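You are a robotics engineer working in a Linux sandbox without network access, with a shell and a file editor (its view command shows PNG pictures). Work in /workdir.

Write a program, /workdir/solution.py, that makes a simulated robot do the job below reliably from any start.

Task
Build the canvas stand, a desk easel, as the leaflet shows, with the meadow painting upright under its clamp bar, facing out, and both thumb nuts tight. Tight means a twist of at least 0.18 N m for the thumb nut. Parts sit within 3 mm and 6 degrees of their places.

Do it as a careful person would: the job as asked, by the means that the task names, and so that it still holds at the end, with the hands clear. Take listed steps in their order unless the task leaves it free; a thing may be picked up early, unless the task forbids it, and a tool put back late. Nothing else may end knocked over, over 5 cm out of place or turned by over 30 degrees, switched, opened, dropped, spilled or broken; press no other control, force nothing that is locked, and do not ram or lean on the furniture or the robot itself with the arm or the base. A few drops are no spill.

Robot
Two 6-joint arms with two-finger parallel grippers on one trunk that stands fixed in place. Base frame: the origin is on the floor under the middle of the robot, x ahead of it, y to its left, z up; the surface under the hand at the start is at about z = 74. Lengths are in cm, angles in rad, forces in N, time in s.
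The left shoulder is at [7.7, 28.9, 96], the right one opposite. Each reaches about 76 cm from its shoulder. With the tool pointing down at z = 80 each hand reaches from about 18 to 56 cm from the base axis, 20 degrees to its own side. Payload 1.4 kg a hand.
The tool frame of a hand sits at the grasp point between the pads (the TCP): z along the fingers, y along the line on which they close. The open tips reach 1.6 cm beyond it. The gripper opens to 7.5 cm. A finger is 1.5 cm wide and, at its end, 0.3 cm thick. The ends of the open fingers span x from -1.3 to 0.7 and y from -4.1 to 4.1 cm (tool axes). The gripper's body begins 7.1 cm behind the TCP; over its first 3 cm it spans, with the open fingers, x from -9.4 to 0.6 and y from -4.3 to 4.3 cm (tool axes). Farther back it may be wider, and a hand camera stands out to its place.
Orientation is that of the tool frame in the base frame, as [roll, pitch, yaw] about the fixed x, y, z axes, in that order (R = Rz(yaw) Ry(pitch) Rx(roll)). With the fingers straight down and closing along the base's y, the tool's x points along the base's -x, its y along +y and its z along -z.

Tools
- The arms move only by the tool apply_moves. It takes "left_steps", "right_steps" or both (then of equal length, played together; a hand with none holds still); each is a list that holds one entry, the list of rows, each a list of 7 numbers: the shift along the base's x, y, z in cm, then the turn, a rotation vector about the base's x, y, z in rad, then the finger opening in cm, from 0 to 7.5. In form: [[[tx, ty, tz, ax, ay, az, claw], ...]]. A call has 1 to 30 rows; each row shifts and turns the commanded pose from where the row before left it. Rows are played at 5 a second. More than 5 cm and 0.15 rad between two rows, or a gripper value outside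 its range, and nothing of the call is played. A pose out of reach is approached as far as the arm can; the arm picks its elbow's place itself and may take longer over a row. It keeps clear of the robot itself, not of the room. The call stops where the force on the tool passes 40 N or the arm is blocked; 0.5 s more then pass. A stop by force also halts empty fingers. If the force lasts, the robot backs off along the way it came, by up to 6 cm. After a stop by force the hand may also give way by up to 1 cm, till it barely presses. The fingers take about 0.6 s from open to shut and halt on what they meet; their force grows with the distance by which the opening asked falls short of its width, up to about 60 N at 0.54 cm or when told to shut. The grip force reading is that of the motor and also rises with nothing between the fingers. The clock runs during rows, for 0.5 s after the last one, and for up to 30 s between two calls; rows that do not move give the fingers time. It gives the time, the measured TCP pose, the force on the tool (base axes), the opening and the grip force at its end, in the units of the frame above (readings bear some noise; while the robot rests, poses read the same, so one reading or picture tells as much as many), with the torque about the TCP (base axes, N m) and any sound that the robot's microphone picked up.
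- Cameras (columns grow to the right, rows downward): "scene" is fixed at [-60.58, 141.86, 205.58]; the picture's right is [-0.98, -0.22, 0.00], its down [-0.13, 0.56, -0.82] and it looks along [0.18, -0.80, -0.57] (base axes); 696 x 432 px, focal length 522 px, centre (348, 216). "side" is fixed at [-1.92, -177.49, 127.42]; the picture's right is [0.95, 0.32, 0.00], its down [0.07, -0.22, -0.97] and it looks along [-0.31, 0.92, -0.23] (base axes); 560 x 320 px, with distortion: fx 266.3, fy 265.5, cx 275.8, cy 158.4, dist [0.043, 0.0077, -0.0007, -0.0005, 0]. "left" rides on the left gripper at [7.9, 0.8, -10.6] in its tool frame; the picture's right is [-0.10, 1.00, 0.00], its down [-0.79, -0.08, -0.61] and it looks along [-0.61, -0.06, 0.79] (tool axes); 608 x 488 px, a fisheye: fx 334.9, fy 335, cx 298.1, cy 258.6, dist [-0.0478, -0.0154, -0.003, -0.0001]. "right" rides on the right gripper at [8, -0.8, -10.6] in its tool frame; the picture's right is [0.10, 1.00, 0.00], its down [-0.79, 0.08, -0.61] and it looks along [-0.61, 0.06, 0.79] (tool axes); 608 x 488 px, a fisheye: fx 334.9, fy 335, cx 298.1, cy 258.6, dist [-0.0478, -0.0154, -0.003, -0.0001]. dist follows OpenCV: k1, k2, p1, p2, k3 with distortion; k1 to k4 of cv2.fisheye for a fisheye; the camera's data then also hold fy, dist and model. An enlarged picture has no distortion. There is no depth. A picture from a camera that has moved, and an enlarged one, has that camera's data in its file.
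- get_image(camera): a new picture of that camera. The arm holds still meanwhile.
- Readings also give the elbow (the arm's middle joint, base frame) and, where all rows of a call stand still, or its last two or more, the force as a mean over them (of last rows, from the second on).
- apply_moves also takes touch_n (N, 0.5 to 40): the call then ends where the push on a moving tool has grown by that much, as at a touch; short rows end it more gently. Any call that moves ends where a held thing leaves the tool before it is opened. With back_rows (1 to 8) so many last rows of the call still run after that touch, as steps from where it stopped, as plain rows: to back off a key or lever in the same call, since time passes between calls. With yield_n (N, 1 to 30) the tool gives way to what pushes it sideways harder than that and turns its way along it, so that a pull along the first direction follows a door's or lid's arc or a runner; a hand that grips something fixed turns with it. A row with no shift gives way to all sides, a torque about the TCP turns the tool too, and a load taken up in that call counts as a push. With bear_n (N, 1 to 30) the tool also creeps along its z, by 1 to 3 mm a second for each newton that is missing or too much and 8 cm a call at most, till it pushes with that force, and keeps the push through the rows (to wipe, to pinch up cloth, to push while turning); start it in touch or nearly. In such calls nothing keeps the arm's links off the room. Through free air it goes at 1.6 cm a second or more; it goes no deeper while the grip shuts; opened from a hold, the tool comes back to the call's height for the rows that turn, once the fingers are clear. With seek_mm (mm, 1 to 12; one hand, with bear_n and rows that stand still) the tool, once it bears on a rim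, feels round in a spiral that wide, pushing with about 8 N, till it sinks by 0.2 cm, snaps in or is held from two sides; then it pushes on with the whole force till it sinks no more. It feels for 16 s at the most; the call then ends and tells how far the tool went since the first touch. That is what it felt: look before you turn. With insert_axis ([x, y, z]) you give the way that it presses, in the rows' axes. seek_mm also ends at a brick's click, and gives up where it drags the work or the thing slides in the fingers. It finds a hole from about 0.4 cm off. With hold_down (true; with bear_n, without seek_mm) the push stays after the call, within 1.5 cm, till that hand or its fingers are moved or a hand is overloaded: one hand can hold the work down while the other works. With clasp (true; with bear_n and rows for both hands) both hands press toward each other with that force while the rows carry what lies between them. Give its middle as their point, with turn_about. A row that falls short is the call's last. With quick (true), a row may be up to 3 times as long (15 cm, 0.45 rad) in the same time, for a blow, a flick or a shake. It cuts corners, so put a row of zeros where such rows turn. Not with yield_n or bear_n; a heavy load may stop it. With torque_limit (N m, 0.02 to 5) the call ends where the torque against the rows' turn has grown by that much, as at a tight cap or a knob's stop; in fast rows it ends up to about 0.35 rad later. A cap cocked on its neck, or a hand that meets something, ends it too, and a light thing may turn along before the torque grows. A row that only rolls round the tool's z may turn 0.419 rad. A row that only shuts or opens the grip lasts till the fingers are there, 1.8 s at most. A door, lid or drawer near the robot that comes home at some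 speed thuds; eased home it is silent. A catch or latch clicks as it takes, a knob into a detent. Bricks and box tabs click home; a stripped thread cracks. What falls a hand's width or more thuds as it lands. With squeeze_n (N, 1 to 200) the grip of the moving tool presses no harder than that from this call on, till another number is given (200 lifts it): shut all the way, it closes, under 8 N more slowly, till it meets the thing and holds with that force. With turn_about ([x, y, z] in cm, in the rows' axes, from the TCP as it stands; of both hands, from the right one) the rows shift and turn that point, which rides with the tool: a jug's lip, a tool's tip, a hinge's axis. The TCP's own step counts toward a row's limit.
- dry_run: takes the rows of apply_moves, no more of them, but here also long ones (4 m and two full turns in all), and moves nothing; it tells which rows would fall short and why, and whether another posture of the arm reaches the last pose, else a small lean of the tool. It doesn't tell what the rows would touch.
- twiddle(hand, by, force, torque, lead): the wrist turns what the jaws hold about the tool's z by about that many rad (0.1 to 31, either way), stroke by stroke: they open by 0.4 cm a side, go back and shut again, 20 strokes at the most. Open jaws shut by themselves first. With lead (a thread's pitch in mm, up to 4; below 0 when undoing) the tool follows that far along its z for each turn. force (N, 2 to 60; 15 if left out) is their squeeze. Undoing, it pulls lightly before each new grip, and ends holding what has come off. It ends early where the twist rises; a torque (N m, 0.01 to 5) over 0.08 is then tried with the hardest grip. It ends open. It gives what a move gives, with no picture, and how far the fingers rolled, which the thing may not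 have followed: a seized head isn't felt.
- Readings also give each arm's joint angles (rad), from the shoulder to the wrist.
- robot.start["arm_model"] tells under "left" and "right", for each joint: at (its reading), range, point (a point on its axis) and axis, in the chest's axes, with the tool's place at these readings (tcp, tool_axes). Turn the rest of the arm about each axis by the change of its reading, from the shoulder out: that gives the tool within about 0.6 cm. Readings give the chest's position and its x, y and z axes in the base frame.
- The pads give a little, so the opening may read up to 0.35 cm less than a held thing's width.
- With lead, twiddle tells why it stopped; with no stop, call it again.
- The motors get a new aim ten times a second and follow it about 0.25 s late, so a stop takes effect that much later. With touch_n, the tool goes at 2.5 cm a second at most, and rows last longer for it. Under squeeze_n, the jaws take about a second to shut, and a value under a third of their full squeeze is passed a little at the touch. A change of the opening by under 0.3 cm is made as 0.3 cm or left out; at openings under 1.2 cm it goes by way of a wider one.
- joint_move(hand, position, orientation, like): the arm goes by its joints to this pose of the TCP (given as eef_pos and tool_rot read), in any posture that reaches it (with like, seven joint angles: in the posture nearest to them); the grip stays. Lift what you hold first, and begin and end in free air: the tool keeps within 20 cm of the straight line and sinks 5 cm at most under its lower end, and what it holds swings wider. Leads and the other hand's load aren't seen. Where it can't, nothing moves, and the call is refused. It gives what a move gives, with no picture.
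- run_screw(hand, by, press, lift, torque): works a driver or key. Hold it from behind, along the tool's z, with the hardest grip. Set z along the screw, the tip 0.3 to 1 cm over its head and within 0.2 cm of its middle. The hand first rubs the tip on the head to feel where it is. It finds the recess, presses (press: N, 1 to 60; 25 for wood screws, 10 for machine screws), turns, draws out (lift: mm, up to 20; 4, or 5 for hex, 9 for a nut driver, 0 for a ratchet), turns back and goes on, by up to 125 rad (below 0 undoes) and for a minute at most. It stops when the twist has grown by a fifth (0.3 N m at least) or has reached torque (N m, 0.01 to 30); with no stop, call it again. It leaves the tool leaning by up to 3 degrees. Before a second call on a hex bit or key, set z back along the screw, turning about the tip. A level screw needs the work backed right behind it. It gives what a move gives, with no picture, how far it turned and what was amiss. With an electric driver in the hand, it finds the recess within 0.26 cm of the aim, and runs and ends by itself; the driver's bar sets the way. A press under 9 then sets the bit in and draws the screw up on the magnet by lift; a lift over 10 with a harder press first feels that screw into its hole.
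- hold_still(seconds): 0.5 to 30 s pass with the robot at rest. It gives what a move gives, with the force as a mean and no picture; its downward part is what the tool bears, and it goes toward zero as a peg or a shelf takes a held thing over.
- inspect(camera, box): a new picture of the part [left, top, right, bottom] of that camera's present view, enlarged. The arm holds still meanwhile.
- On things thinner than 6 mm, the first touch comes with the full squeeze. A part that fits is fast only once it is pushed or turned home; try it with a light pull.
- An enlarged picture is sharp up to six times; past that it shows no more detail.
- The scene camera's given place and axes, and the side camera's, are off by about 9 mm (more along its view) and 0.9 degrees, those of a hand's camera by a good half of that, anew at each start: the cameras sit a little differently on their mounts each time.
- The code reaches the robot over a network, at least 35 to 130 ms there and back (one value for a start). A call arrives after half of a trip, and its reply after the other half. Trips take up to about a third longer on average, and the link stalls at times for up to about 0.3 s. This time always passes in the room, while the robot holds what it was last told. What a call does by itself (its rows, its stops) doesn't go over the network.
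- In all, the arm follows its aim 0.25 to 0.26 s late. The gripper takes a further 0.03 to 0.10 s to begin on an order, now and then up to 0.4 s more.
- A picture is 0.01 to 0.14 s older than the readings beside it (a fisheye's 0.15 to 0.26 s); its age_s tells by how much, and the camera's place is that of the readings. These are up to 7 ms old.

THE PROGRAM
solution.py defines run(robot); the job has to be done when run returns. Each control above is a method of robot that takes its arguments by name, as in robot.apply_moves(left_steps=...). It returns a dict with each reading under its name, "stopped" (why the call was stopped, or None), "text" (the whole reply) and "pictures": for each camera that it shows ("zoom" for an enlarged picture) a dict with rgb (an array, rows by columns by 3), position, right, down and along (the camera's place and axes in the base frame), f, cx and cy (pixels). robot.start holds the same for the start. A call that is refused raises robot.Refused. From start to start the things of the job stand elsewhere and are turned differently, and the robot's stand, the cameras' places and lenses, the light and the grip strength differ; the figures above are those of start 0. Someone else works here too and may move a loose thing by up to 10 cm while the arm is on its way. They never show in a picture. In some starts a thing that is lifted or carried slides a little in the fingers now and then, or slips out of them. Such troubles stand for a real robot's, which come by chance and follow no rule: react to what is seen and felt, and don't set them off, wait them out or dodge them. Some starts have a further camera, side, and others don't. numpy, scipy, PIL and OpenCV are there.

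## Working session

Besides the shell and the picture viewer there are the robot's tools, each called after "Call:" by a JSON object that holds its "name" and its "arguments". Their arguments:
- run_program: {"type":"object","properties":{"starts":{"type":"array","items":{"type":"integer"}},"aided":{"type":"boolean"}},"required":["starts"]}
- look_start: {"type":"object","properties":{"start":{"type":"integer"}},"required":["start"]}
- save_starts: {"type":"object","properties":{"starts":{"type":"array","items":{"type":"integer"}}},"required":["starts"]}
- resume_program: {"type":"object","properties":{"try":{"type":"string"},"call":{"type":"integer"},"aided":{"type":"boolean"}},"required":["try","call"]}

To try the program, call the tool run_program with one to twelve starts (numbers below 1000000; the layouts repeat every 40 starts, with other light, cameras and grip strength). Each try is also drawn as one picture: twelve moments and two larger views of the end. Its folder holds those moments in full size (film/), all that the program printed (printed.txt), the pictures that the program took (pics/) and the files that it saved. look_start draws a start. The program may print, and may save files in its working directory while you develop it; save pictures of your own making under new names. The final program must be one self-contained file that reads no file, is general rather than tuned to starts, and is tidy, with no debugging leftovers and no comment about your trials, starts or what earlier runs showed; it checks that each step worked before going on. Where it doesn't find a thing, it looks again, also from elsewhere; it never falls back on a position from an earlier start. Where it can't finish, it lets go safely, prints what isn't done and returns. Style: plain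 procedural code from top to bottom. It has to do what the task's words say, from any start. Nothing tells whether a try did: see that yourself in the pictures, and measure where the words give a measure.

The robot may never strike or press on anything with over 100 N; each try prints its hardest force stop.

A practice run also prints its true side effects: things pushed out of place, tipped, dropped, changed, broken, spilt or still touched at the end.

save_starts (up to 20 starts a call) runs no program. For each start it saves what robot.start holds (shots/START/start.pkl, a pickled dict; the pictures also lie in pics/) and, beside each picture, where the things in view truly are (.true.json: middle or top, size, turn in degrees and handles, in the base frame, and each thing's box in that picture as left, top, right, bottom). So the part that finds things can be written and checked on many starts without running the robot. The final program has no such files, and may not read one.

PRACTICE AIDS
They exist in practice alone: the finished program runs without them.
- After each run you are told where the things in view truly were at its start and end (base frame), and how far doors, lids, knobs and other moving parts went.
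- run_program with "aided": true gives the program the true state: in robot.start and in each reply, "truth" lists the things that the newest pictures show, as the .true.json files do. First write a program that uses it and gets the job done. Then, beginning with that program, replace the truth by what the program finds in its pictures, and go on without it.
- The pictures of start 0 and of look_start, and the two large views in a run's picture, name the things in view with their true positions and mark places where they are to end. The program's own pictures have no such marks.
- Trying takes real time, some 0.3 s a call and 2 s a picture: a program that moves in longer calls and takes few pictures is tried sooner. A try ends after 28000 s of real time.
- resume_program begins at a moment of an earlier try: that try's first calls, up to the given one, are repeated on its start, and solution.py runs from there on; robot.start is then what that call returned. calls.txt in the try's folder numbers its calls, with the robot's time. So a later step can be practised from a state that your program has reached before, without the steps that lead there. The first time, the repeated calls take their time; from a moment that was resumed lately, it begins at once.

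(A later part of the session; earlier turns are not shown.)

```bash
cd /workdir; cat src/7_motion.py; sed -n 1,260p src/8_steps.py
```

```text
# ------------------------------------------------------------------------------------ moving and looking

def note(reply):
    S.reply = reply
    for hand in HANDS:
        if hand + "_joint angles" in reply:
            note_joints(hand, read_joints(reply, hand))
            S.arm[hand].opening = reply[hand + "_grip_width"]
    return reply


def check_holds():
    for hand in HANDS:
        for name in children(hand):
            if S.arm[hand].opening < S.arm[hand].hold - 0.6:
                forget(name)
                raise Trouble(f"the {name} left the fingers")


def play(hand, steps, **options):
    """Play rows of shift and turn.  Returns why they were cut short, or None."""
    rows = [[float(v) for v in (*step, S.arm[hand].claw)] for step in steps]
    for first in range(0, len(rows), 30):
        reply = note(S.robot.apply_moves(**{hand + "_steps": [rows[first:first + 30]]}, **options))
        stopped = reply["stopped"] or ("the arm touched something" if "leant on" in reply["text"] else None)
        if stopped and children(hand):
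            note(S.robot.hold_still(seconds=0.5))
        check_holds()
        if stopped:
            return stopped
    return None


def follow(hand, path, pace=1.0, **options):
    """Move through true joint waypoints, counted from where the arm is; pace 1 is 3 cm a row."""
    arm, path = S.arm[hand], np.vstack([true_joints(hand), path])
    way = np.vstack([np.linspace(a, b, int(np.abs(b - a).max() / 0.01) + 2) for a, b in zip(path, path[1:])])
    way += arm.joints - path[0]
    poses = arm_frames(arm.root, way)[-1]
    far, angle = apart(poses[:-1], poses[1:])
    effort = np.r_[0, np.cumsum(np.maximum.reduce([far / 3, angle / 0.1, np.abs(np.diff(way, axis=0)).max(1) / 0.12]))]
    count = int(effort[-1] / pace) + 1
    speeds = np.r_[0.4, 0.7, np.ones(count - 1), 0.6, 0.3] if count > 3 else np.ones(count)
    marks = np.r_[0, np.cumsum(speeds)] / speeds.sum() * effort[-1]
    poses = arm_frames(arm.root, np.stack([np.interp(marks, effort, angles) for angles in way.T], 1))[-1]
    steps = np.hstack([np.diff(poses[:, :3, 3], axis=0), step_of(poses[1:] @ inv(poses[:-1]))[:, :3]])
    return play(hand, np.vstack([steps, np.zeros((1 + (count > 3), 6))]), **options)


def straight(hand, goal, pace=0.5, start=None, **options):
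    """One straight move of the tool toward a true pose, reckoned from where it is or from a given start."""
    start = where(hand) if start is None else start
    far, angle = apart(start, goal)
    joints, room = reach(hand, between(start, goal, np.linspace(0, 1, int(max(far, 20 * angle)) + 2)))
    if room.min() < min(room[0], 0) - 0.06:
        raise Trouble(f"the {hand} hand cannot reach there")
    return follow(hand, joints[1:] - joints[0] + true_joints(hand), pace, **options)


def glide(hand, goal, pace=0.5, within=0.15, tries=3, tip=ZERO):
    """Move straight to a pose and trim what the soft joints leave over; tip is the point that counts."""
    for _ in range(tries):
        stopped = straight(hand, goal, pace)
        far, angle = apart(where(hand) @ at(*tip), goal @ at(*tip))
        if stopped:
            raise Trouble(f"the {hand} hand was stopped: {stopped}")
        if far < within and angle < 0.003 + within / 12:
            break
    return far


def travel(hand, goal, pace=1.0):
    """Go to true joint angles by a free way; the other arm makes room if it has to."""
    other = OTHER[hand]
    for attempt in range(4):
        blocked = mutual_gap(hand, np.linspace(true_joints(hand), goal, 12), true_joints(other)).min() < 5
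        crossed = SIDE[hand] * (true_frames(hand, goal)[-1] - where(other))[1, 3] < 0
        if (blocked or crossed or attempt) and not children(other) and np.abs(true_joints(other) - HOME[other]).max() > 0.2:
            way = route(other, HOME[other])
            if way is not None:
                follow(other, way, 1.3)
        way = route(hand, goal, 2.5 if attempt < 2 else 1.2)
        if way is not None:
            stopped = follow(hand, way, pace if children(hand) else 1.3)
            for name in children(hand):
                loosen(name, slack(name) / 4)
            if np.abs(true_joints(hand) - goal).max() < 0.12:
                return
            if stopped:
                raise Trouble(f"the {hand} hand was stopped: {stopped}")
    raise Trouble(f"no free way was found for the {hand} hand")


def set_claw(hand, opening, squeeze=200):
    S.arm[hand].claw = float(np.clip(opening, 0, 7.5))
    play(hand, np.zeros((1, 6)), squeeze_n=squeeze)


def snap(hand, focus=None, radius=None):
    """A picture from a hand's camera; with a focus, an enlarged one of the ball round that point."""
    if focus is None:
        return prepare(hand, S.robot.get_image(camera=hand)["pictures"][hand])
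    lens, seen = S.robot.start["pictures"][hand], placed(inv(camera_chain(hand, S.x)[0]), focus[None])[0]
    half = int(np.clip(lens["f"] * radius / length(seen), 50, 200))
    u, v = np.clip(project(lens, seen), half, np.array(lens["rgb"].shape[1::-1]) - half - 1).astype(int).tolist()
    return prepare(hand, S.robot.inspect(camera=hand, box=[u - half, v - half, u + half, v + half])["pictures"]["zoom"])


def chart_table(pic):
    """Add what a picture shows of the table top to its map."""
    seen = placed(inv(camera_chain(pic.hand, S.x)[0]), S.floor)
    spots = cell(pic, project(pic.lens, seen))
    shown = (pic.cover[spots] > 100) & (seen[:, 2] > 0) & ~claimed(pic, S.things)[spots]
    S.grey_votes += shown * (pic.odds[0][spots] - 0.6)


def table_margin(points):
    """How far points lie inside the table's outline."""
    top = cv2.morphologyEx((S.grey_votes > 0.1).reshape(MAP_CELLS).astype(np.uint8), cv2.MORPH_OPEN, np.ones((5, 5)))
    _, labels, stats, _ = cv2.connectedComponentsWithStats(top)
    inside = S.floor[labels.ravel() == 1 + stats[1:, cv2.CC_STAT_AREA].argmax(), :2]
    corners = cv2.convexHull(inside.astype(np.float32))[:, 0]
    inward = unit(np.roll(corners, -1, 0) - corners)[:, ::-1] * (-1, 1)
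    return (points[..., :2] @ inward.T - dot(corners, inward)).min(-1)


MAP_CELLS = (85, 151)


# ------------------------------------------------------------------------------------ finding things

def gaze(hand, eye, target, roll):
    """Tool poses that put the hand's camera at the eye with the target in the free part of its picture."""
    outward = unit((eye - S.arm[hand].root[:3, 3]) * (1, 1, 0))
    return aimed(eye, target - eye, -Z - outward) @ turn(2, roll) @ turn(1, 0.28) @ at(*-S.arm[hand].mount[:3, 3])


def look(hand, focus=None, radius=None):
    """Take a picture and update the belief.  A thing that is missing from its place is searched for."""
    pic = snap(hand, focus, radius)
    pic.shares = absorb(pic)
    for name, share in pic.shares.items():
        thing = S.things[name]
        if share > GOOD + 0.1:
            thing.trust = min(thing.trust + 1, 2)
        elif share < 0.3 and thing.parent == "table" and focus is None and shown_share(pic, name) > (0.2 if children(name) else 0.5):
            thing.trust -= 1 + (share < 0.12)
            if thing.trust < 0 and not children(name):
                forget(name)
    if focus is None:
        search(pic, [name for name in KINDS if name not in S.things or S.things[name].trust <= 0])
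        chart_table(pic)
    return pic


def search(pic, names):
    for name in names:
        if name != "rest":
            discover(pic, name)
        elif "painting" in S.things and "painting" not in S.handled:
            settle(pic, name, [where("painting") @ at(z=-REST_FLOOR)])


def viewpoints(hand, points, distances, heights, busy):
    """Postures, best first, from which a hand's camera sees the points while the other arm is in the busy postures."""
    count, focus = 2500, points.mean(0)
    bearing, height, far, roll = S.random.uniform(*zip((-PI, PI), heights, distances, (-1.5, 1.5)), (count, 4)).T
    eyes = focus + far[:, None] * np.stack([np.cos(bearing) * np.cos(height), np.sin(bearing) * np.cos(height), np.sin(height)], -1)
    joints, room = reach(hand, gaze(hand, eyes, focus, roll))
    keep = np.nonzero(room > 0.12)[0][:400]
    keep = keep[arm_gap(hand, joints[keep], S.arm[hand].opening, layout()) > 2.6]
    keep = keep[mutual_gap(hand, joints[keep], busy) > 4.5]
    balls, solids, scores = ball_centres(OTHER[hand], busy[0], S.arm[OTHER[hand]].opening), scenery(S.x), []
    for eye in eyes[keep]:
        sight = unit(points - eye)
        ahead = np.minimum((balls - eye) @ sight.T, length(points - eye))
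        covered = (length(eye + ahead[..., None] * sight - balls[:, None]) < BALL_RADII[:, None] + 0.2).any(0)
        scores.append(np.mean(~covered & ~hidden(solids, eye, points - 1.5 * sight)))
    return joints[keep], eyes[keep], np.array(scores) + 0.1 * np.minimum(room[keep], 0.3)


def go_to_best(hand, postures, scores):
    """Move to the best posture that has a free way; tells whether there was one."""
    for k in np.argsort(-scores)[:4]:
        way = route(hand, postures[k])
        if way is not None:
            follow(hand, way, 1.3)
            return True
    return False


def view(place, nearest=25):
    """Look at a place from above, with a hand that is free; from a smaller distance the look is a slanting one."""
    for hand in sorted(HANDS, key=lambda hand: -SIDE[hand] * place[1] + S.random.normal(0, 12)):
        if not children(hand):
            set_claw(hand, 7.5)
            points = np.maximum(place, (0, -99, TABLE_Z + 1.5)) + S.random.uniform(-4, 4, (12, 3)) * (1, 1, 0)
            postures, eyes, scores = viewpoints(hand, points, (nearest, 2 * nearest), (0.6, 0.06 * nearest), true_joints(OTHER[hand])[None])
            if go_to_best(hand, postures, scores + S.random.uniform(0, 0.3, len(scores)) - length(eyes - place) / 40 * (nearest < 25)):
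                return look(hand)
    return None


def find(name):
    """See to it that a thing's place is known, looking from more and more places.
    A close look tells which way up a thing lies that may have tumbled."""
    for attempt in range(26):
        if name in S.things and name in S.tumbled and attempt < 22:
            pic = view(middle_of(name), min(15 + form_of(name).reach / 2, 24))
            if pic and discover(pic, name):
                S.tumbled.remove(name)
                S.things[name].trust = 2
        elif name in S.things and S.things[name].trust > 0:
            return
        elif name in S.things:
            view(middle_of(name))
        elif name in S.last_seen and attempt < 5:
            view(np.append(S.random.normal(S.last_seen[name].pose[:2, 3], 3 * attempt), TABLE_Z))
        else:
            view(np.array([(68, 36, 54)[attempt % 3], (-30, 0, 30, -45, -12, 15, 45)[attempt % 7], TABLE_Z]))
    raise Trouble(f"the {name} was not found")


def survey():
    """Look over the table from several sides with each hand, to find the things and to learn the arms' errors."""
    for hand in HANDS:
        pic = prepare(hand, S.robot.start["pictures"][hand])
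        commit(*fit(pic, [hand], S.x, (28, 20, 14, 9, 6, 4, 3, 2))[:2])
        follow(hand, [true_joints(hand) - (0, 0.15, 0.05, 0, 0, 0)])
    views = (((20, 14, 113), (50, 5), 0), ((22, 30, 116), (68, 20), 0), ((26, 44, 110), (44, 36), 0.1),
             ((36, 26, 116), (45, 5), 1.0), ((28, 0, 108), (48, -12), -0.6), ((34, 8, 114), (52, 16), -1.3),
             ((20, 22, 100), (58, 0), 0.4))
    for hand in HANDS:
        go_to_best(OTHER[hand], [HOME[OTHER[hand]]], np.zeros(1))
        for eye, target, roll in views:
            mirror = np.array([1, SIDE[hand], 1])
            joints = reach(hand, gaze(hand, eye * mirror, (*target, TABLE_Z) * mirror, roll * SIDE[hand]))[0]
            if go_to_best(hand, [np.clip(joints, JOINT_LOW + 0.12, JOINT_HIGH - 0.12)], np.zeros(1)):
                look(hand)


# ------------------------------------------------------------------------------------ handling things

def holder(name):
    """The hand that holds a thing, or None."""
    return S.things[name].parent if name in S.things and S.things[name].parent in HANDS else None


def tool_for(name, T):
    """The tool pose that brings a held thing to T."""
    return T @ inv(S.things[name].pose)


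def close_on(hand, name, twin, k, tip=0.0):
    """Bring the open fingers round a thing by sight and close them, with its grip number k."""
    grips, resting = GRIPS[KINDS[name]], not holder(name)
    grip, width = grips.pose[k], grips.width[k]
    retwin(name, form_of(name).twins[twin])
    planned = tipping(where(name), grip, tip, 0)
    away = backed(planned, 5, 0.8 * resting)
    S.shunned[hand].append(reach(hand, planned)[0])  # taken back below, if all goes well
    set_claw(hand, width + PLAY + 3 * tip)
    travel(hand, reach(hand, away)[0])
    for distance in (0.8, 0):
        share = look(hand).shares.get(name, 1)
        goal = tipping(where(name), grip, tip, 0) if name in S.things else EYE
        far, angle = apart(goal, planned)
        if max(far / 1.5, angle / 0.2) > (1 if resting else 2) or (share < 0.35 and distance and resting):
            if name in S.things:
                S.things[name].trust = min(S.things[name].trust, int(share > GOOD))
            glide(hand, away, tries=1)
            raise Trouble(f"the {name} is not where it was")
        if glide(hand, backed(goal, distance, 0.8 * resting), tip=PAD) > 0.9:
            glide(hand, away, tries=1)
            raise Trouble(f"the {hand} hand does not get to the {name}")
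    S.handled.add(name)
    T = where(name)
    for share in (0.2, 0.4, 0.6, 0.8, 1) if tip else ():
        S.arm[hand].claw = width + 0.9 + 3.2 * tip * (1 - share)
        straight(hand, tipping(T, grip, tip, share), 0.15)
    set_claw(hand, 0, SQUEEZE.get(KINDS[name], 200))
    if not -0.5 < S.arm[hand].opening - width < 0.3:
        set_claw(hand, width + PLAY + 3 * tip)
        loosen(name, slack(name))
        glide(hand, away, tries=1)
        look(hand)
        raise Trouble(f"the fingers did not close on the {name}")
    offset = step_of(inv(where(hand)) @ where(name) @ grip) * (0, 1, 0, 1, 0, 1) * (tip == 0)
    put(name, hand, where(hand) @ nudge(offset) @ inv(grip), np.zeros((6, 6)))
    S.arm[hand].hold = S.arm[hand].opening
    S.shunned[hand].pop()
    loosen(name, slack(name) / 4 + shifted(spread(0.025, 0.05), grip))


def take(hand, name, way, k):
    """Pick a thing up; way is the number of its twin turn or, for the painting, of the angle of tipping."""
    if name == "painting":
        close_on(hand, name, 0, k, TIPS[way])
        glide(hand, tool_for(name, where(name) @ at(z=4.5)), 0.2, tries=1)
    else:
        close_on(hand, name, way, k)
        glide(hand, at(z=4.5) @ where(hand), tries=1)
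    look(hand)


def hand_over(name, T, twin, k):
    """Hold a thing out at T and take it with the other hand."""
    giver = holder(name)
    travel(giver, reach(giver, tool_for(name, T))[0])
    look(giver)
    close_on(OTHER[giver], name, twin, k)
    set_claw(giver, S.arm[giver].opening + PLAY)
    glide(giver, where(giver) @ at(z=-5), tries=1)
    look(OTHER[giver])


def let_go(name, parent, T, covariance):
    """Open the fingers, leave the thing at T to its new parent and draw the hand back."""
    hand = holder(name)
    put(name, parent, T, covariance)
    set_claw(hand, S.arm[hand].opening + RELEASE + 0.1)
    glide(hand, backed(where(hand), 5), tries=1)
    return look(hand)


def put_down(name, spot):
    """Set a held thing on the table."""
    hand = holder(name)
    spot = spot @ form_of(name).twins[table_cost(hand, name, spot, layout(), present_grip(name)).argmin()]
    travel(hand, reach(hand, tool_for(name, at(z=4.5) @ spot))[0])
    for height in (0.8, 0):
        look(hand)
        if height and thing_gap(name, spot[None], layout())[0] < 0.5:
            raise Trouble(f"the place for the {name} is taken")
        glide(hand, tool_for(name, at(z=height) @ spot), 0.3, tries=1 + (height > 0))
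    lie = at(*(middle_of(name) - placed(spot, form_of(name).middle[None])[0])[:2]) @ spot
    if len(form_of(name).twins) > 2 and lie[2, 2] < 0.5:
        S.tumbled.add(name)
    let_go(name, "table", lie, table_spread(lie, 0.05, 0.4))


def free_spots(name, world):
    """Random poses in which a thing could lie on the table, clear of everything else."""
    form, count = form_of(name), 6000
    x, y, yaw = S.random.uniform((22, -58, -PI), (66, 58, PI), (count, 3)).T
    if name == "base":
        x[::4], y[::4] = S.random.normal(S.site[:2, 3], 2.5, (count // 4, 2)).T
    lies = np.array(form.lies)[np.maximum(S.random.integers(-2 * len(form.lies), len(form.lies), count), 0)]
    spots = at(x, y) @ turn(2, yaw) @ lies
    spots = spots[table_margin(placed(spots, form.skin[::9])).min(-1) > (-2 if name == "base" else 0.5)]
    for other in world:
        spots = spots[gap_to(*other, placed(spots, form.skin[::9])) > 1.5]
    return spots[thing_gap(name, spots, world) > 1.5][:1500 // max(3, len(form.twins))]


def cheapest(name, spots, world, options):
    """For each spot the least cost at which one of the hands' grips can be used there, and that hand and grip."""
    totals, choices = [np.full((len(spots), 1), np.inf)], [(None, 0)]
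    for hand, grips in options.items():
        if len(grips.cost) and len(spots):
            totals.append(table_cost(hand, name, spots, world, grips).min(1) + grips.cost)
            choices += [(hand, k) for k in grips.number]
    totals = np.hstack(totals)
    return totals.min(1), [choices[k] for k in totals.argmin(1)]


def plan_move(name, offered, wanted):
    """Where on the table to put a thing, held with an offered grip, so that a wanted or at least a better grip
    can be taken.  Returns the cost, the hand, its grip number and the spot."""
    world, form, grips = layout(name), form_of(name), GRIPS[KINDS[name]]
    later = world + (stand_before(name, S.site) if name != "base" else [])
    spots, offered = free_spots(name, later), {hand: few(offered[hand], 0, 18) for hand in offered}
    upright = np.array([table_cost(hand, name, at(36, 30 * SIDE[hand]) @ form.lies[0], [], grips).min(0) for hand in HANDS]).min(0)
    asked = {hand: few(grips, wanted[hand] + np.where(np.isfinite(upright), 0, np.inf), 16) for hand in HANDS}
    handy = 8 + 6 * (1 - (spots @ inv(form.lies[0]))[:, 2, 2]) + 0.1 * length(spots[:, :2, 3] - (36, 0))
    for now, then, keep in ((None, None, 60), (world, later, 1)):
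        first, choices = cheapest(name, spots, now, offered)
        total = first + np.minimum(cheapest(name, spots, then, asked)[0], handy) + 0.1 * (HORIZON - thing_gap(name, spots, later))
        order = np.argsort(total)[:min(keep, np.isfinite(total).sum())]
        if not len(order):
            return (np.inf,)
        spots, handy, choice = spots[order], handy[order], choices[order[0]]
    return total.min(), *choice, spots[0]


def pick_costs(name, world):
    """For each hand the cost of picking the thing up where it is, for each way and grip."""
    grips, T = GRIPS[KINDS[name]], where(name)
    luck = S.random.uniform(0, 0.03 + 0.15 * S.setbacks, len(grips.cost))
```

```bash
cd /workdir; sed -n 261,540p src/8_steps.py
```

```text
    return {hand: luck + (tipping_cost(hand, T, world, grips) if name == "painting" else table_cost(hand, name, T, world, grips))
            for hand in HANDS}


def can_take(name, world):
    return min(picks.min() for picks in pick_costs(name, world).values()) < np.inf


def can_pass(name):
    return KINDS[name] not in ("base", "nut", "cup")


def by_either_hand(name, wanted):
    """Costs of grips that are wanted or from which the thing can be passed on to a wanted one."""
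    grips, costs = GRIPS[KINDS[name]], dict(wanted)
    for hand in HANDS if can_pass(name) else ():
        asked = few(grips, wanted[OTHER[hand]], 24)
        if len(asked.cost):
            costs[hand] = np.minimum(costs[hand], 1.5 + pass_costs(name, hand, grips, asked).min((1, 2)))
    return costs


def next_move(name, offered, wanted):
    """The best way on for a thing that is not held with a wanted grip: (cost, hand, grip number, action, arguments)."""
    grips, plans = GRIPS[KINDS[name]], []
    for steps in range(3 if name == "painting" else 2):
        wanted = by_either_hand(name, wanted) if steps else wanted
        for hand in offered if can_pass(name) else ():
            cost, *plan = plan_handover(name, hand, offered[hand], few(grips, wanted[OTHER[hand]], 100))
            plans += [(cost, hand, plan[0], hand_over, plan[1:])] if plan else []
        if steps and name != "painting":
            cost, *plan = plan_move(name, offered, wanted)
            plans += [(cost + 0.5, *plan[:2], put_down, plan[2:])] if plan else []
        if plans:
            return min(plans, key=lambda plan: plan[0])
    return (np.inf,)


def fetch(name, use):
    """Get a thing into a hand with a grip that suits its use, passing or moving it about if need be.
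    use(hand, grips) gives the cost of each grip."""
    grips = GRIPS[KINDS[name]]
    for _ in range(10):
        hand = holder(name)
        if hand and use(hand, present_grip(name)).min() < np.inf:
            return
        if not hand:
            find(name)
        wanted = {hand: use(hand, grips).min(0) for hand in HANDS}
        if min(costs.min() for costs in wanted.values()) == np.inf:
            break
        if hand:
            cost, *plan = next_move(name, {hand: present_grip(name)}, wanted)
            if not plan:
                break
            plan[2](name, *plan[3])
            continue
        picks = pick_costs(name, layout(name))
        best = min(((picks[hand].min(0) + grips.cost + wanted[hand])[k], hand, k) for hand in HANDS for k in range(len(grips.cost)))
        if best[0] > 2.5:
            cost, *plan = next_move(name, {hand: few(grips, picks[hand].min(0), 100) for hand in HANDS}, wanted)
            best = (cost, *plan[:2]) if cost + 0.7 < best[0] else best
        if best[0] < np.inf:
            take(best[1], name, picks[best[1]][:, best[2]].argmin(), best[2])
        elif not bring_in(name):
            raise Trouble(f"the {name} is out of reach")
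    raise Trouble(f"no suitable grip was found for the {name}")


def fingertip_poses(name, count):
    """Random tool poses in which the shut fingers touch the top of a thing.  On a round one they touch
    the far half, or it would tip over."""
    solid, half = where(name) @ form_of(name).poses[0], form_of(name).half[0]
    spots = placed(solid, np.maximum(half - 2.7, 0) * S.random.uniform(-1, 1, (count, 3)))
    spots[:, 0] += 0.45 * (len(form_of(name).twins) > 2)
    spots[:, 2] = solid[2, 3] + np.abs(solid[2, :3]) @ half
    bearing, tilt, roll = S.random.uniform((-PI, 0, -PI), (PI, 1.35, PI), (count, 3)).T
    poses = turn(2, bearing) @ turn(1, PI - tilt) @ turn(2, roll)
    tips = placed(poses, gripper_points(0)[:6])
    poses[:, :3, 3] = spots - tips[np.arange(count), tips[..., 2].argmin(1)] + HAND_BALLS[0, 3] * Z
    return poses


def slides(name):
    """Shifts along which a thing can be slid over the table, and the cost of each for taking the thing afterwards."""
    form, T, world = form_of(name), where(name), layout(name)
    far, heading = S.random.uniform((3, -PI), (26, PI), (900, 2)).T
    shifts = at(far * np.cos(heading), far * np.sin(heading))
    margins = table_margin(placed(np.concatenate([T[None], shifts @ T]), form.skin[::9])).min(-1)
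    shifts = shifts[(margins[1:] > min(margins[0] - 0.3, 1)) & (length((shifts @ T)[:, :2, 3] - (30, 0)) < 42)]
    for share in np.linspace(0.1, 1, 10):
        gaps = thing_gap(name, (EYE + share * (shifts - EYE)) @ T, world)
        shifts = shifts[gaps > min(thing_gap(name, T[None], world)[0] - 0.2, 1)]
    shifts, grips = shifts[:120], few(GRIPS[KINDS[name]], 0, 300)
    picks = cheapest(name, (EYE + 0.85 * (shifts - EYE)) @ T, world, {hand: grips for hand in HANDS})[0]
    remote = 4 + 0.1 * length((shifts @ T)[:, :2, 3] - (40, 0)) + S.random.uniform(0, 0.5, len(shifts))
    return shifts, np.minimum(picks, remote) + 0.03 * length(shifts[:, :3, 3]) - 0.1 * thing_gap(name, shifts @ T, world)


def plan_drag(name):
    """How best to slide a thing to where it can be taken: the cost, the hand, its pose and the shift."""
    (shifts, costs), best = slides(name), (np.inf,)
    for hand in HANDS:
        poses = fingertip_poses(name, 30000)
        poses = poses[reach(hand, poses)[1] > 0.06][:600]
        cost = path_cost(hand, np.stack([at(z=0.8) @ poses, at(z=4) @ poses]), 0, layout(), 0.35) + 0.6 * poses[:, 2, 2]
        order = np.argsort(cost)[:min(60, np.isfinite(cost).sum())]
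        for k in np.argsort(costs)[:25] if len(order) else ():
            way = np.array([at(z=0.3) @ between(EYE, shifts[k], share) for share in (0.25, 0.5, 0.75, 1)] + [at(z=4) @ shifts[k]])
            total = costs[k] + cost[order] + path_cost(hand, way[:, None] @ poses[order], 0, layout(name), 0.35)
            best = min(best, (total.min(), hand, poses[order[total.argmin()]], shifts[k]), key=lambda plan: plan[0])
    return best


def drag(name, hand, touch, shift):
    """Press a fingertip on a thing that no grip reaches and slide it over the table, for as long as the tip stays on it."""
    before, press = middle_of(name), dict(bear_n=(7 if name == "base" else 3) + min(S.setbacks, 3), insert_axis=[0, 0, -1])
    travel(OTHER[hand], HOME[OTHER[hand]])
    set_claw(hand, 2.5)
    travel(hand, reach(hand, at(z=4) @ touch)[0])
    if look(hand).shares.get(name, 1) < 0.35 or name not in S.things or length(middle_of(name) - before) > 1.5:
        return
    set_claw(hand, 0)
    glide(hand, at(*(middle_of(name) - before + 0.2 * Z)) @ touch, 0.3, tries=2)
    stopped, slid = play(hand, np.zeros((20, 6)), **press), np.zeros(2)
    start = where(hand)
    for _ in range(9):
        left = shift[:2, 3] - slid
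        if not stopped and length(left) > 1 and where(hand)[2, 3] > start[2, 3] - 0.8:
            stopped = straight(hand, at(*unit(left) * min(length(left), 4.5)) @ where(hand), 0.15, **press)
            slid = (where(hand) - start)[:2, 3]
            dbg('   slid',slid,round(where(hand)[2, 3]-start[2, 3],2),S.reply[hand+'_ft_force'])
    after = at(*slid) @ where(name)
    put(name, "table", after, table_spread(after, 0.3, 2))
    S.things[name].trust = 0
    S.handled.add(name)
    S.tumbled.add(name)
    for _ in range(4):
        if where(hand)[2, 3] < start[2, 3] + 4:
            straight(hand, at(z=start[2, 3] + 5.5 - where(hand)[2, 3]) @ where(hand))
    set_claw(hand, 2.5)
    look(hand)


def bring_in(name, worth=np.inf):
    """Slide a thing that cannot be taken toward a better place, if a plan costs less than this.  Tells whether it did."""
    cost, *plan = plan_drag(name)
    if cost < worth:
        drag(name, *plan)
    return cost < worth


def set_aside(name):
    """Leave a part that is held on the table."""
    hand = holder(name)
    if hand:
        cost, *plan = plan_move(name, {hand: present_grip(name)}, {hand: 0 for hand in HANDS})
        if not plan:
            raise Trouble(f"no place was found for the {name}")
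        put_down(name, plan[2])


# ------------------------------------------------------------------------------------ the building site

FIXED = ("leaflet", "painting", "rest")


def mounting_costs(name, site, world):
    return {hand: seat_cost(hand, name, site, world, GRIPS[KINDS[name]]).min(0) for hand in HANDS}


def loose_parts():
    return [name for name in SEATS if name != "painting" and name in S.things and S.things[name].parent == "table"]


def in_the_way(name, sites):
    return thing_gap("base", sites, [(form_of(name), where(name))]) < 1.6


def remote(name):
    """Whether a thing could not be taken even if all other parts were out of the way."""
    return not can_take(name, layout(*(part for part in KINDS if part not in FIXED)))


def choose_site():
    """A pose for the base where the arms can reach every seat, the studs above all."""
    x, y, swing, side = grid(np.arange(38, 51, 1.5), np.arange(10, 29, 2), (-0.12, 0, 0.12, 0.25, 0.4), (1, -1))
    sites = at(x, side * y, TABLE_Z) @ turn(2, PI / 2 - side * swing)
    fixed = [(form_of(name), where(name)) for name in FIXED if name in S.things]
    gap, margin = thing_gap("base", sites, fixed), table_margin(placed(sites, form_of("base").skin[::3])).min(-1)
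    rough = 0.25 * (HORIZON - gap) + 0.4 * np.maximum(1 - margin, 0) + np.where((gap > 0.8) & (margin > -4), 0, np.inf)
    for name in loose_parts():
        rough += in_the_way(name, sites) * (0.5 + S.setbacks * S.random.uniform(0, 1))
        if remote(name):
            shoulder = min((S.arm[hand].root[:3, 3] for hand in HANDS), key=lambda place: length(place - middle_of(name)))
            aside = np.cross(unit((middle_of(name) - shoulder) * (1, 1, 0)), sites[:, :3, 3] - shoulder)[:, 2]
            rough += 0.5 * np.maximum(17 - np.abs(aside), 0)
    axial = few(GRIPS["nut"], np.where(GRIPS["nut"].pose[:, 2, 2] < -0.99, 0, np.inf), 1)
    for k in np.nonzero(np.isfinite(rough))[0]:
        rough[k] += sum(seat_cost(HANDS[int(side[k] < 0)], nut, sites[k], None, axial).min() for nut in ("nut 1", "nut 2"))
    best = (np.inf, None)
    for k in [k for s in (1, -1) for k in np.argsort(np.where(side == s, rough, np.inf))[:10:2] if np.isfinite(rough[k])]:
        cost = rough[k]
        for name in SEATS:
            world = fixed[:1 if name == "painting" else 3] + stand_before(name, sites[k])
            wanted = mounting_costs(name, sites[k], world)
            cost += min((wanted[hand] + GRIPS[KINDS[name]].cost).min() for hand in HANDS)
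            if name == "painting":
                cost += min(8, *(picks.min() for picks in pick_costs(name, world).values()))
        best = min(best, (cost, k), key=lambda option: option[0])
    if best[1] is None:
        raise Trouble("there is no room to build the stand within reach")
    return sites[best[1]]


def shut_in(name):
    """Whether a part can be picked up now but no longer once the stand is at its site."""
    return can_take(name, layout(name)) and not can_take(name, layout(name, "base") + stand_before(name, S.site))


def clear_site():
    """Move aside what lies on the site or would be shut in behind the stand."""
    for _ in range(14):
        for name in SEATS:
            find(name)
        names = [name for name in loose_parts() if in_the_way(name, S.site[None])[0] or shut_in(name)]
        if not names:
            return
        for name in names:
            picks = pick_costs(name, layout(name))
            wanted = by_either_hand(name, mounting_costs(name, S.site, stand_before(name, S.site)))
            cost, *plan = plan_move(name, {hand: few(GRIPS[KINDS[name]], picks[hand].min(0)) for hand in HANDS}, wanted)
            if plan:
                hand, k, spot = plan
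                take(hand, name, picks[hand][:, k].argmin(), k)
                put_down(name, spot)
                break
        else:
            break
    if any(in_the_way(name, S.site[None])[0] for name in loose_parts()):
        S.site = None
        raise Trouble("the place for the base could not be cleared")


def gather():
    """While nothing tall is in the way, bring in the remote parts for which one slide will do."""
    for name in loose_parts():
        for _ in range(3):
            if not (remote(name) and bring_in(name, 4)):
                break
            find(name)


def place_base():
    """Set the base at a site where the stand can be built."""
    for name in SEATS:
        set_aside(name)
    if holder("base") and any(in_the_way(name, S.site[None])[0] for name in loose_parts()):
        set_aside("base")
    if not holder("base"):
        for name in ("base", *SEATS):
            find(name)
        for _ in range(3):
            if not can_take("base", layout("base")) and bring_in("base"):
                find("base")
        gather()
        if S.site is None:
            S.site = choose_site()
        clear_site()
    fetch("base", lambda hand, grips: table_cost(hand, "base", S.site, layout("base"), grips))
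    put_down("base", S.site)
```

```bash
cd /workdir; cat src/8b_mount.py src/8c_screw.py src/9_main.py
```

```text
# ------------------------------------------------------------------------------------ putting it together

ROCKING = shifted(spread((0.006, 0.009, 0.02), (0.04, 0.02, 0.02)), inv(PIVOT))
SEARCH = [(0, 0), (0, 0), (0, 0.12), (0, -0.12), (0.12, 0), (-0.12, 0), (0, 0), (0.1, 0.2), (-0.1, -0.2)]
LOWEST = {"painting": -0.05, "cup": -0.1, "nut": THREAD - 0.3}  # aims for the parts that are not pressed home


def at_rest(name, lift=0.0):
    """The parent, pose and covariance of a part that has been left on the stand."""
    if name in UPRIGHTS:
        return "base", where("base") @ LEANING @ inv(RISE) @ SEATS[name][0], ROCKING
    return "base", where("base") @ SEATS[name][0] @ at(z=lift), spread(0.01, (0.15, 0.12, 0.05))


def mounted(name):
    return name in S.things and S.things[name].parent == "base"


def confirm(name, lift=0.0):
    """Look from several sides whether a part is on its seat; if it is not, it counts as lost."""
    put(name, *at_rest(name, lift))
    for _ in range(4):
        pic = view(middle_of(name))
        if pic and pic.shares.get(name, 0) > GOOD:
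            return True
    forget(name)
    return False


def watch_stand(hand):
    """Look at the stand after it may have been shifted."""
    loosen("base", table_spread(where("base"), 0.04, 0.4))
    look(hand)


def seat_now(name, lift=0.0):
    """Where a part has to be at some height over its seat, going by the stand as it really is."""
    base, seat = where("base"), SEATS[name][0] @ at(z=lift)
    height = (inv(RISE) @ seat)[2, 3] + SOCKET_DEPTH
    if name in BARS:
        left, right = (where(upright) @ at(z=height) for upright in UPRIGHTS)
        T = aimed((left + right)[:3, 3] / 2, (base @ seat)[:3, 2], (right - left)[:3, 3])
        return T @ at(z=(inv(T) @ base @ seat)[2, 3])
    if KINDS[name] == "nut":
        return where(name.replace("nut", "upright")) @ at(z=height)
    return base @ seat


def joints_of(name):
    """The points of a part, in its own axes, that have to meet the stand."""
    return np.array([[-6.0, 0, 0], [6, 0, 0]]) if name in BARS + ("painting",) else np.zeros((1, 3))


def height_of(name):
    return (inv(seat_now(name)) @ where(name))[2, 3]


def misfit(name):
    """How far each joint of a part is off its way to the seat (x, y) and above the seat (z)."""
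    height = height_of(name)
    return placed(inv(seat_now(name, height)) @ where(name), joints_of(name)) - joints_of(name) + height * Z


def post_watcher(name, lifts):
    """Put the free hand's camera where it sees the joints from another side than the working hand's."""
    hand = holder(name)
    watcher, poses = OTHER[hand], np.array([seat_now(name, lift) for lift in lifts])
    points = placed(poses[0], (joints_of(name)[:, None] + [[0, 0, -0.8], [0, 0, -0.1], [0, 0, 0.5]]).reshape(-1, 3))
    busy = reach(hand, tool_for(name, poses))[0]
    set_claw(watcher, 7.5)
    postures, eyes, scores = viewpoints(watcher, points, (17, 34), (-0.1, 0.8), np.vstack([busy, true_joints(hand)]))
    sights = eyes - points.mean(0)
    own = (tool_for(name, poses[0]) @ S.arm[hand].mount)[:3, 3] - points.mean(0)
    across = length(np.cross(unit(sights), unit(own))) * length(np.cross(unit(sights), poses[0][:3, 2]))
    return go_to_best(watcher, postures, scores * (0.4 + across) / np.sqrt(length(sights)))


def watch(name, watched, closely=False, touched=False):
    """Look at a held part and the stand, with the watcher too if it is posted."""
    hand = holder(name)
    loosen(name, slack(name) / (16 if touched else 200))
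    if touched:
        S.P[SLOT["base"], SLOT["base"]] += table_spread(where("base"), 0.01, 0.1)
        for part in children("base"):
            put(part, *at_rest(part))
    if watched:
        look(OTHER[hand])
    look(hand)
    for point in placed(where(name), joints_of(name)) if watched and closely else ():
        look(OTHER[hand], point, 4.5)


def tool_over_seat(name, lift, aside=(0, 0)):
    """The tool pose that holds a part at a height over its seat."""
    T = seat_now(name, lift) @ at(*aside)
    if len(form_of(name).twins) > 2:
        T = aimed(T[:3, 3], T[:3, 2], where(name)[:3, 0])
    return tool_for(name, T)


def line_up(name, gate, aside, within):
    """Creep down to just over a gate, correcting on the way; the joints stick and slip, so it takes some goes."""
    hand = holder(name)
    for lift in gate + np.array([0.7, 0.55, 0.45, 0.35, 0.3, 0.25, 0.25]):
        off = misfit(name) - (*aside, 0)
        dbg('   line_up',off.ravel())
        if length(off[:, :2]).max() < within and off[:, 2].max() < gate + 0.65:
            return
        lift = min(lift, max(off[:, 2].mean() - 0.1, gate + 0.15))
        straight(hand, between(where(hand), tool_over_seat(name, lift, aside), 0.8), 0.3)


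def sink(name, lowest, aside):
    """Lower a held part toward a height over its seat until something holds it up; then ease the push.
    Sideways errors are trimmed only while nothing guides the part, so that no force builds up."""
    hand, level, gates, resistance = holder(name), height_of(name), SEATS[name][1], 0
    aim, axis, free = where(hand), seat_now(name)[:3, 2], np.array(S.reply[hand + "_ft_force"])
    while level > lowest:
        if height_of(name) > gates[0] - 0.1 or name == "painting":
            aim = between(aim, tool_for(name, where(name) @ at(z=level - height_of(name))), 0.6)
        ahead = max([gate for gate in gates if gate < level + 0.7] + [0])
        stride = np.clip(level - ahead - 0.35, 0.4, np.interp(resistance, (0.35, 0.7), (3, 0.4)))
        level, start = max(level - stride, lowest), aim
        aim = tool_over_seat(name, level, aside)
        if straight(hand, aim, 0.15 * stride + 0.05, start, touch_n=14):
            return
        lag, push = height_of(name) - level, dot(S.reply[hand + "_ft_force"] - free, axis)
        dbg('   sink',round(level,2),'lag',round(lag,2),'push',round(push,1),misfit(name).ravel(),S.reply[hand + "_ft_force"])
        resistance = lag + 0.08 * push
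        if resistance > 0.95:
            break
    straight(hand, between(aim, where(hand), 0.8), start=aim)


def present(name):
    """Fetch a part and hold it above its seat."""
    def use(hand, grips):
        return seat_cost(hand, name, where("base"), layout(name), grips)

    fetch(name, use)
    hand = holder(name)
    retwin(name, inv(form_of(name).twins[use(hand, present_grip(name)).argmin()]))
    for part in children("base"):
        put(part, *at_rest(part))
    travel(hand, reach(hand, tool_for(name, where("base") @ SEATS[name][0] @ seat_path(name)[-1]))[0])
    look(hand)


def insert(name):
    """Lower a part that is held above the stand onto its seat, trying again a little aside where it catches."""
    hand, gates, tight = holder(name), SEATS[name][1], name in ("head rail", *NUTS)
    watched = name != "cup" and post_watcher(name, [gates[0] + 0.4, gates[0] + 3, gates[0] / 2, 0])
    checkpoint('posted')
    if watched:
        look(OTHER[hand])
    gate, tried = gates[0], []
    while len(tried) < 18 and tried.count(gate) < len(SEARCH):
        aside = SEARCH[tried.count(gate)] if gate else (0, 0)
        if gate:
            glide(hand, tool_over_seat(name, gate + 1.1, aside), 0.3, tries=1)
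            watch(name, watched, tight or bool(tried), bool(tried))
            line_up(name, gate, aside, 0.08 if tight else 0.14)
        else:
            glide(hand, tool_over_seat(name, height_of(name) + 0.2), 0.2, tries=1)
        tried.append(gate)
        sink(name, LOWEST.get(KINDS[name], -0.5), aside)
        watch(name, watched, name == "head rail", True)
        off = misfit(name)
        dbg('   after sink',off.ravel())
        if off[:, 2].max() < (0.95 if name in NUTS else 0.4) and abs(off[0, 0]) < (0.18 if name == "painting" else 0.6):
            return
        gate = max([gate for gate in gates if abs(gate - off[:, 2].max()) < 0.5 or name == "painting"] + [0])
        gate = gates[0] if off[:, 2].max() > gates[0] or length(off[:, :2]).max() > 0.8 else gate
    raise Trouble(f"the {name} does not go onto its place")


def draw_off(name):
    """Take a held part back up the way it came."""
    hand, rise = holder(name), max(SEATS[name][1][0] + 2 - misfit(name)[:, 2].min(), 0)
    glide(hand, at(*rise * seat_now(name)[:3, 2]) @ where(hand), 0.3, tries=1)


def mount(name):
    """Put a part on its seat and see that it stays there."""
    present(name)
    try:
        insert(name)
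    except Trouble:
        if holder(name):
            draw_off(name)
            raise
        back_out()
        if confirm(name, THREAD * (name in NUTS)):
            return
        raise
    lift = THREAD * (name in NUTS)
    if let_go(name, *at_rest(name, lift)).shares.get(name, 0) < GOOD and not confirm(name, lift):
        raise Trouble(f"the {name} did not stay on its place")


# ------------------------------------------------------------------------------------ the thumb nuts

NUT_GRIP = at(z=1.1 + PAD[2]) @ turn(0, PI)
NUT_WIDTH = 2.6
LEAD = 0.1 / (2 * PI)  # how far a nut sinks for each rad
TIGHT = 0.3  # N m as read at the wrist; the task's 0.18 with room for the joints' friction


def round_nut(hand, name, angles):
    """Tool poses with the fingers round a nut, at angles about its stud."""
    place = where(name)[:3, 3]
    return aimed(place, seat_now(name)[:3, 2], S.arm[hand].root[:3, 3] - place) @ turn(2, angles) @ NUT_GRIP


def stroke_range(hand, name):
    """First and last angle of the longest stroke that a hand can give a nut."""
    angles = np.arange(2.2, -2.25, -0.1)
    poses = round_nut(hand, name, angles)
    stations = np.stack([poses @ at(z=height_of(name)), poses, poses @ at(z=-2.5)])
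    free = np.isfinite(path_cost(hand, stations, NUT_WIDTH + PLAY, layout(name, "head rail", *UPRIGHTS), 0.5))
    runs = np.split(angles, np.nonzero(~free)[0])
    longest = max(runs, key=len)[1:]
    return longest[[0, -1]] if len(longest) > 6 else np.zeros(2)


def swing(hand, name, angle, pace, **options):
    """Turn the hand about a nut's stud to an angle; turning clockwise, it takes the nut down the thread."""
    x = (inv(round_nut(hand, name, 0.0) @ inv(NUT_GRIP)) @ where(hand))[:2, 0]
    now = np.arctan2(x[1], x[0])
    angles = np.linspace(now, angle, int(abs(angle - now) / 0.1) + 2)
    drop = np.clip(LEAD * (now - angles), 0, max(height_of(name), 0))
    joints = reach(hand, round_nut(hand, name, angles) @ at(z=drop))[0]
    joints += np.linspace(1, 0, len(joints))[:, None] * (true_joints(hand) - joints[0])
    S.things[name].pose = S.things[name].pose @ at(z=-drop[-1])
    return follow(hand, joints[1:], pace, **options)


def tighten(hand, name, first):
    """Turn a nut on in small steps until the twist is high enough.  Returns the twist, or 0 if it stays loose."""
    twists = [0.0] * 5
    for angle in first - 0.05 * np.arange(1, 12):
        swing(hand, name, angle, 0.3)
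        twists.append(dot(np.array(S.reply[hand + "_wrist_torque"]), seat_now(name)[:3, 2]))
        if np.mean(twists[-2:]) > TIGHT or np.mean(twists[-5:]) > 0.85 * TIGHT:
            return max(twists)
    return 0


def screw(name):
    """Run a nut down its stud with a light grip, stroke by stroke, and tighten it with a firm one."""
    hand = max(HANDS, key=lambda hand: np.ptp(stroke_range(hand, name)))
    (first, last), firm = stroke_range(hand, name), False
    if first == last:
        raise Trouble(f"the {name} cannot be turned where it is")
    set_claw(hand, NUT_WIDTH + PLAY)
    travel(OTHER[hand], HOME[OTHER[hand]])
    travel(hand, reach(hand, round_nut(hand, name, first) @ at(z=-2.5))[0])
    for stroke in range(70):
        if stroke % 4 == 0 or firm:
            loosen(name, spread(0.01, (0.06, 0.06, 0.1)))
            look(hand)
        if apart(where(hand), round_nut(hand, name, first))[0] > 0.16:
            glide(hand, round_nut(hand, name, first), 0.3, tries=2)
        set_claw(hand, 0, 200 if firm else 12)
        if abs(S.arm[hand].opening - NUT_WIDTH) > 0.4:
            break
        twist = tighten(hand, name, first) if firm else 0
        firm = not firm and (swing(hand, name, last, 2, quick=True, torque_limit=0.15) or height_of(name) < 0.02)
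        set_claw(hand, NUT_WIDTH + PLAY)
        if twist:
            glide(hand, where(hand) @ at(z=-3), tries=1)
            watch_stand(hand)
            if height_of(name) > 0.4:
                raise Trouble(f"the {name} binds above the head rail")
            print(f"The {name} is tightened to about {twist:.2f} N m.")
            return
        swing(hand, name, first, 2.5, quick=True)
    set_claw(hand, NUT_WIDTH + PLAY)
    glide(hand, where(hand) @ at(z=-3), tries=1)
    confirm(name, height_of(name))
    raise Trouble(f"the {name} does not get tight")


# ------------------------------------------------------------------------------------ the job

def begin(robot):
    start = robot.start
    S.robot, S.random, S.things, S.arm, S.last_seen = robot, np.random.default_rng(0), {}, {}, {}
    S.x, S.P = np.zeros(STATE), np.diag(np.r_[ARM_SPREAD, ARM_SPREAD, np.zeros(STATE - 72)] ** 2)
    S.floor = np.stack(grid(np.arange(MAP_CELLS[0]) + 10.0, np.arange(MAP_CELLS[1]) - 75.0, [TABLE_Z]), -1)
    S.handled, S.tumbled, S.shunned, S.site, S.setbacks = set(), set(), {hand: [] for hand in HANDS}, None, 0
    S.grey_votes = np.zeros(len(S.floor))
    for hand in HANDS:
        lens, joints = start["pictures"][hand], read_joints(start, hand)
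        root = at(*start["chest position"]) @ at(6, 30 * SIDE[hand])
        mount = inv(arm_frames(root, joints)[-1]) @ aimed(lens["position"], lens["along"], lens["right"])
        S.arm[hand] = SimpleNamespace(root=root, mount=mount, joints=joints, grey=None, claw=7.5, hold=0.0)
    note(start)


def back_out():
    """Draw both hands away from whatever they are close to."""
    for hand in HANDS:
        if travel_gap(hand, true_joints(hand)[None], layout())[0] < 1.5:
            ways = np.array([backed(where(hand), 4), at(z=4) @ where(hand), where(hand) @ at(z=-4)])
            joints, room = reach(hand, ways)
            with suppress(Trouble):
                straight(hand, ways[np.argmax(travel_gap(hand, joints, layout()) - 9 * (room < 0))], 0.3)


def persist(step, *arguments):
    """Do a step; after a setback back out and do it anew."""
    for S.setbacks in range(7):
        try:
            return step(*arguments)
        except Trouble as trouble:
            print(f"Setback: {trouble}.")
            back_out()
    raise Trouble("there were too many setbacks")


def build(name):
    find("base")
    if not mounted(name):
        mount(name)
    if name in NUTS:
        screw(name)


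def run(robot):
    begin(robot)
    done = []
    try:
        survey()
        persist(place_base)
        persist(gather)
        for name in SEATS:
            persist(build, name)
            done.append(name)
    except (Trouble, robot.Refused) as trouble:
        print(f"Giving up: {trouble}.")
    for step, *arguments in [(set_aside, name) for name in SEATS] + [(travel, hand, HOME[hand]) for hand in HANDS]:
        with suppress(Trouble, robot.Refused):
            persist(step, *arguments)
    missing = [name for name in SEATS if name not in done]
    print("Not done: " + ", ".join(missing) + "." if missing else "The stand is built.")
```

```bash
cd /workdir; cat dev/hook.py | head -120; cat dev/trace.py; cat dev/build.sh; cat dev/simall.sh; ls runs | tail -15
```

```text
# =============================== DEV HOOK (never in the final program)
import pickle, time, os, copy, traceback, builtins
np.set_printoptions(precision=2, suppress=True, linewidth=200)
D = SimpleNamespace(n=0, log=[], truth=None, t0=time.time(), clock=0, pics=0)
TN={'easel base':'base','easel upright':'upright','easel ledge':'ledge','back rail':'back rail','clamp bar':'clamp bar','head rail':'head rail','thumb nut':'nut','small brush cup':'cup','poppy meadow painting':'painting','canvas rest':'rest','leaflet':'leaflet'}
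_f=open('dbg.txt','w')
def dbg(*a):
    builtins.print(f'[{D.n:4d} {D.clock:6.1f}]',*a,file=_f,flush=True)
def print(*a):
    builtins.print(f'[{D.n}]',*a); dbg('PRINT',*a)
class Proxy:
    def __init__(s,r): s.r=r; s.start=r.start; s.Refused=r.Refused
    def __getattr__(s,name):
        f=getattr(s.r,name)
        def call(**kw):
            if time.time()-D.t0>LIMIT: raise SystemError('dev time limit')
            rep=f(**kw); D.n+=1
            D.clock=rep.get('clock',D.clock)
            if rep.get('truth') is not None: D.truth=rep['truth']
            D.log.append((D.n,name,kw,{k:v for k,v in rep.items() if k!='pictures'}))
            if rep.get('stopped'): dbg('STOPPED',name,rep['stopped'])
            return rep
        return call
def snapshot():
    return copy.deepcopy({k:v for k,v in vars(S).items() if k not in('robot',)})
def overlay(pic,scale=1.5):
    im=cv2.resize(pic.lens['rgb'][:,:,::-1],None,fx=scale,fy=scale,interpolation=cv2.INTER_CUBIC)
    sol=scenery(S.x) if S.things else None
    for n in list(S.things):
        e=find_edges(pic,n,S.x,2,sol)
        if e is None: continue
        u=project(pic.lens,placed(relative_chain(pic,n,S.x)[0],e.points))
        good=(np.abs(e.offset)<1.3)*e.weight*np.clip(e.agree/0.15,0,1)/np.where(e.rim,1,.4)
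        for p,g,r in zip((u+.5)*scale-.5,good,e.rim):
            cv2.circle(im,(int(p[0]*16),int(p[1]*16)),int(13*scale**.5),((255,0,255) if r else (255,255,0)) if g>.5 else (0,0,255),-1,cv2.LINE_AA,4)
    return im[::-1,::-1].copy()
def box_centre(n):
    p=placed(where(n),form_of(n).skin); return (p.min(0)+p.max(0))/2
def compare(names=None):
    if not D.truth: return ''
    th=D.truth['things'] if isinstance(D.truth,dict) else D.truth
    out=[]
    for n in (names or S.things):
        c=[t for t in th if TN.get(t['name'])==KINDS[n] and 'centre' in t]
        if c and n in S.things:
            d=min((middle_of(n)-np.array(t['centre']) for t in c),key=length)
            out.append(f'{n}:({d[0]:.1f},{d[1]:.1f},{d[2]:.1f})')
    return ' '.join(out)
_absorb=absorb
def absorb(pic,*a,**k):
    t=time.time()
    os.makedirs('st',exist_ok=True)
    pickle.dump((pic.hand,pic.lens,{k_:v for k_,v in snapshot().items() if k_ not in('floor','grey_votes','reply')},a,k),open(f'st/{D.n:04d}.pkl','wb'))
    before={n:relative_chain(pic,n,S.x)[0] for n in S.things}
    sh=_absorb(pic,*a,**k)
    mv={n:length((relative_chain(pic,n,S.x)[0]@at(*form_of(n).middle)-before[n]@at(*form_of(n).middle))[:3,3]) for n in sh if n in S.things}
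    dbg('absorb',pic.hand,'zoom' if pic.lens.get('model')!='fisheye' else '',' '.join(f'{n}={v:.2f}'+(f'/{mv[n]:.2f}' if n in mv else '') for n,v in sh.items()),f'{time.time()-t:.1f}s')
    os.makedirs('ov',exist_ok=True); cv2.imwrite(f'ov/{D.n:04d}.jpg',overlay(pic),[1,85])
    return sh
_discover=discover
def discover(pic,name,*a,**k):
    r=_discover(pic,name,*a,**k); dbg('  discover',name,r,np.round(where(name)[2,:3]) if r else '',compare([name]) if name in S.things else '')
    if name in S.things: cv2.imwrite(f'ov/{D.n:04d}.jpg',overlay(pic),[1,85])
    return r
def checkpoint(tag):
    dbg('CHECKPOINT',tag,compare()); pickle.dump(snapshot(),open(f'ck_{D.n}.pkl','wb'))
def traced(name,ck=False):
    f=globals().get(name)
    if f is None: return
    def g(*a,**k):
        t=time.time(); args=' '.join(str(v) for v in a if isinstance(v,(str,int,float)))
        if ck: checkpoint(name+' '+args)
        dbg('>',name,args)
        try: r=f(*a,**k)
        except Trouble as e:
            dbg('<',name,args,'TROUBLE',e); raise
        dbg('<',name,args,r if isinstance(r,(str,float,bool,int)) else '',f'{time.time()-t:.1f}s'); return r
    globals()[name]=g
_begin=begin
def begin(robot):
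    if RESUME:
        vars(S).update(pickle.load(open(f'/workdir/runs/{RESUME[0]}/ck_{RESUME[1]}.pkl','rb'))); D.n=RESUME[1]
        robot.start=pickle.load(open(f'/workdir/runs/{RESUME[0]}/start.pkl','rb')); S.robot=robot
    else: _begin(robot)
    pickle.dump(robot.start,open('start.pkl','wb'))
_run=run
def run(robot):
    try: _run(Proxy(robot))
    except Exception:
        dbg(traceback.format_exc()); raise
    finally:
        checkpoint('end'); pickle.dump(D.log,open('log.pkl','wb')); builtins.print('calls',D.n,'clock',D.clock,'real',round(time.time()-D.t0))
RESUME=None
LIMIT=4500
for _n in ('survey','place_base','clear_site','present','take','hand_over','put_down','mount','drag','screw'): traced(_n,True)
for _n in ('choose_site','fetch','find','view','post_watcher','next_move','let_go','confirm','tighten'): traced(_n)
_glide=glide
def glide(hand,goal,*a,**k):
    n=D.n; r=_glide(hand,goal,*a,**k); e=step_of(inv(goal)@where(hand))
    dbg(f'  glide {hand} calls {D.n-n} err',(where(hand)-goal)[:3,3],np.degrees(e[:3]),'F',S.reply[hand+'_ft_force']); return r
_set_claw=set_claw
def set_claw(hand,o,*a):
    _set_claw(hand,o,*a); dbg(f'  claw {hand} {o:.2f} ->',S.arm[hand].opening,S.reply[hand+'_grasp_force'])
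#!/bin/bash
# build.sh [extra.py] [RUN CALL]
cd /workdir && cat $(LC_ALL=C ls src/[0-9]*.py) > tmp/prog.py && cat tmp/prog.py dev/hook.py dev/trace.py > solution.py
[ -n "$1" ] && [ "$1" != "-" ] && cat "$1" >> solution.py
[ -n "$2" ] && echo "RESUME=('$(basename $(ls -d runs/$2*))',$3)" >> solution.py
python3 -m py_compile solution.py
export OMP_NUM_THREADS=1 OPENBLAS_NUM_THREADS=1; cd /workdir
L=${@:-$(seq 0 39)}
echo $L | tr ' ' '\n' | xargs -P 2 -n 2 python3 dev/simplan.py > tmp/s0.txt 2>&1; sort -n tmp/s0.txt | sed 's/upright/up/g; s/backrail/back/g; s/headrail/head/g; s/clampbar/clamp/g; s/painting/pt/g'
024_start8
025_start1
026_start16
027_start1
027_start14
027_start16
027_start17
027_start2
027_start21
027_start25
027_start3
027_start4
027_start5
027_start6
027_start7
```

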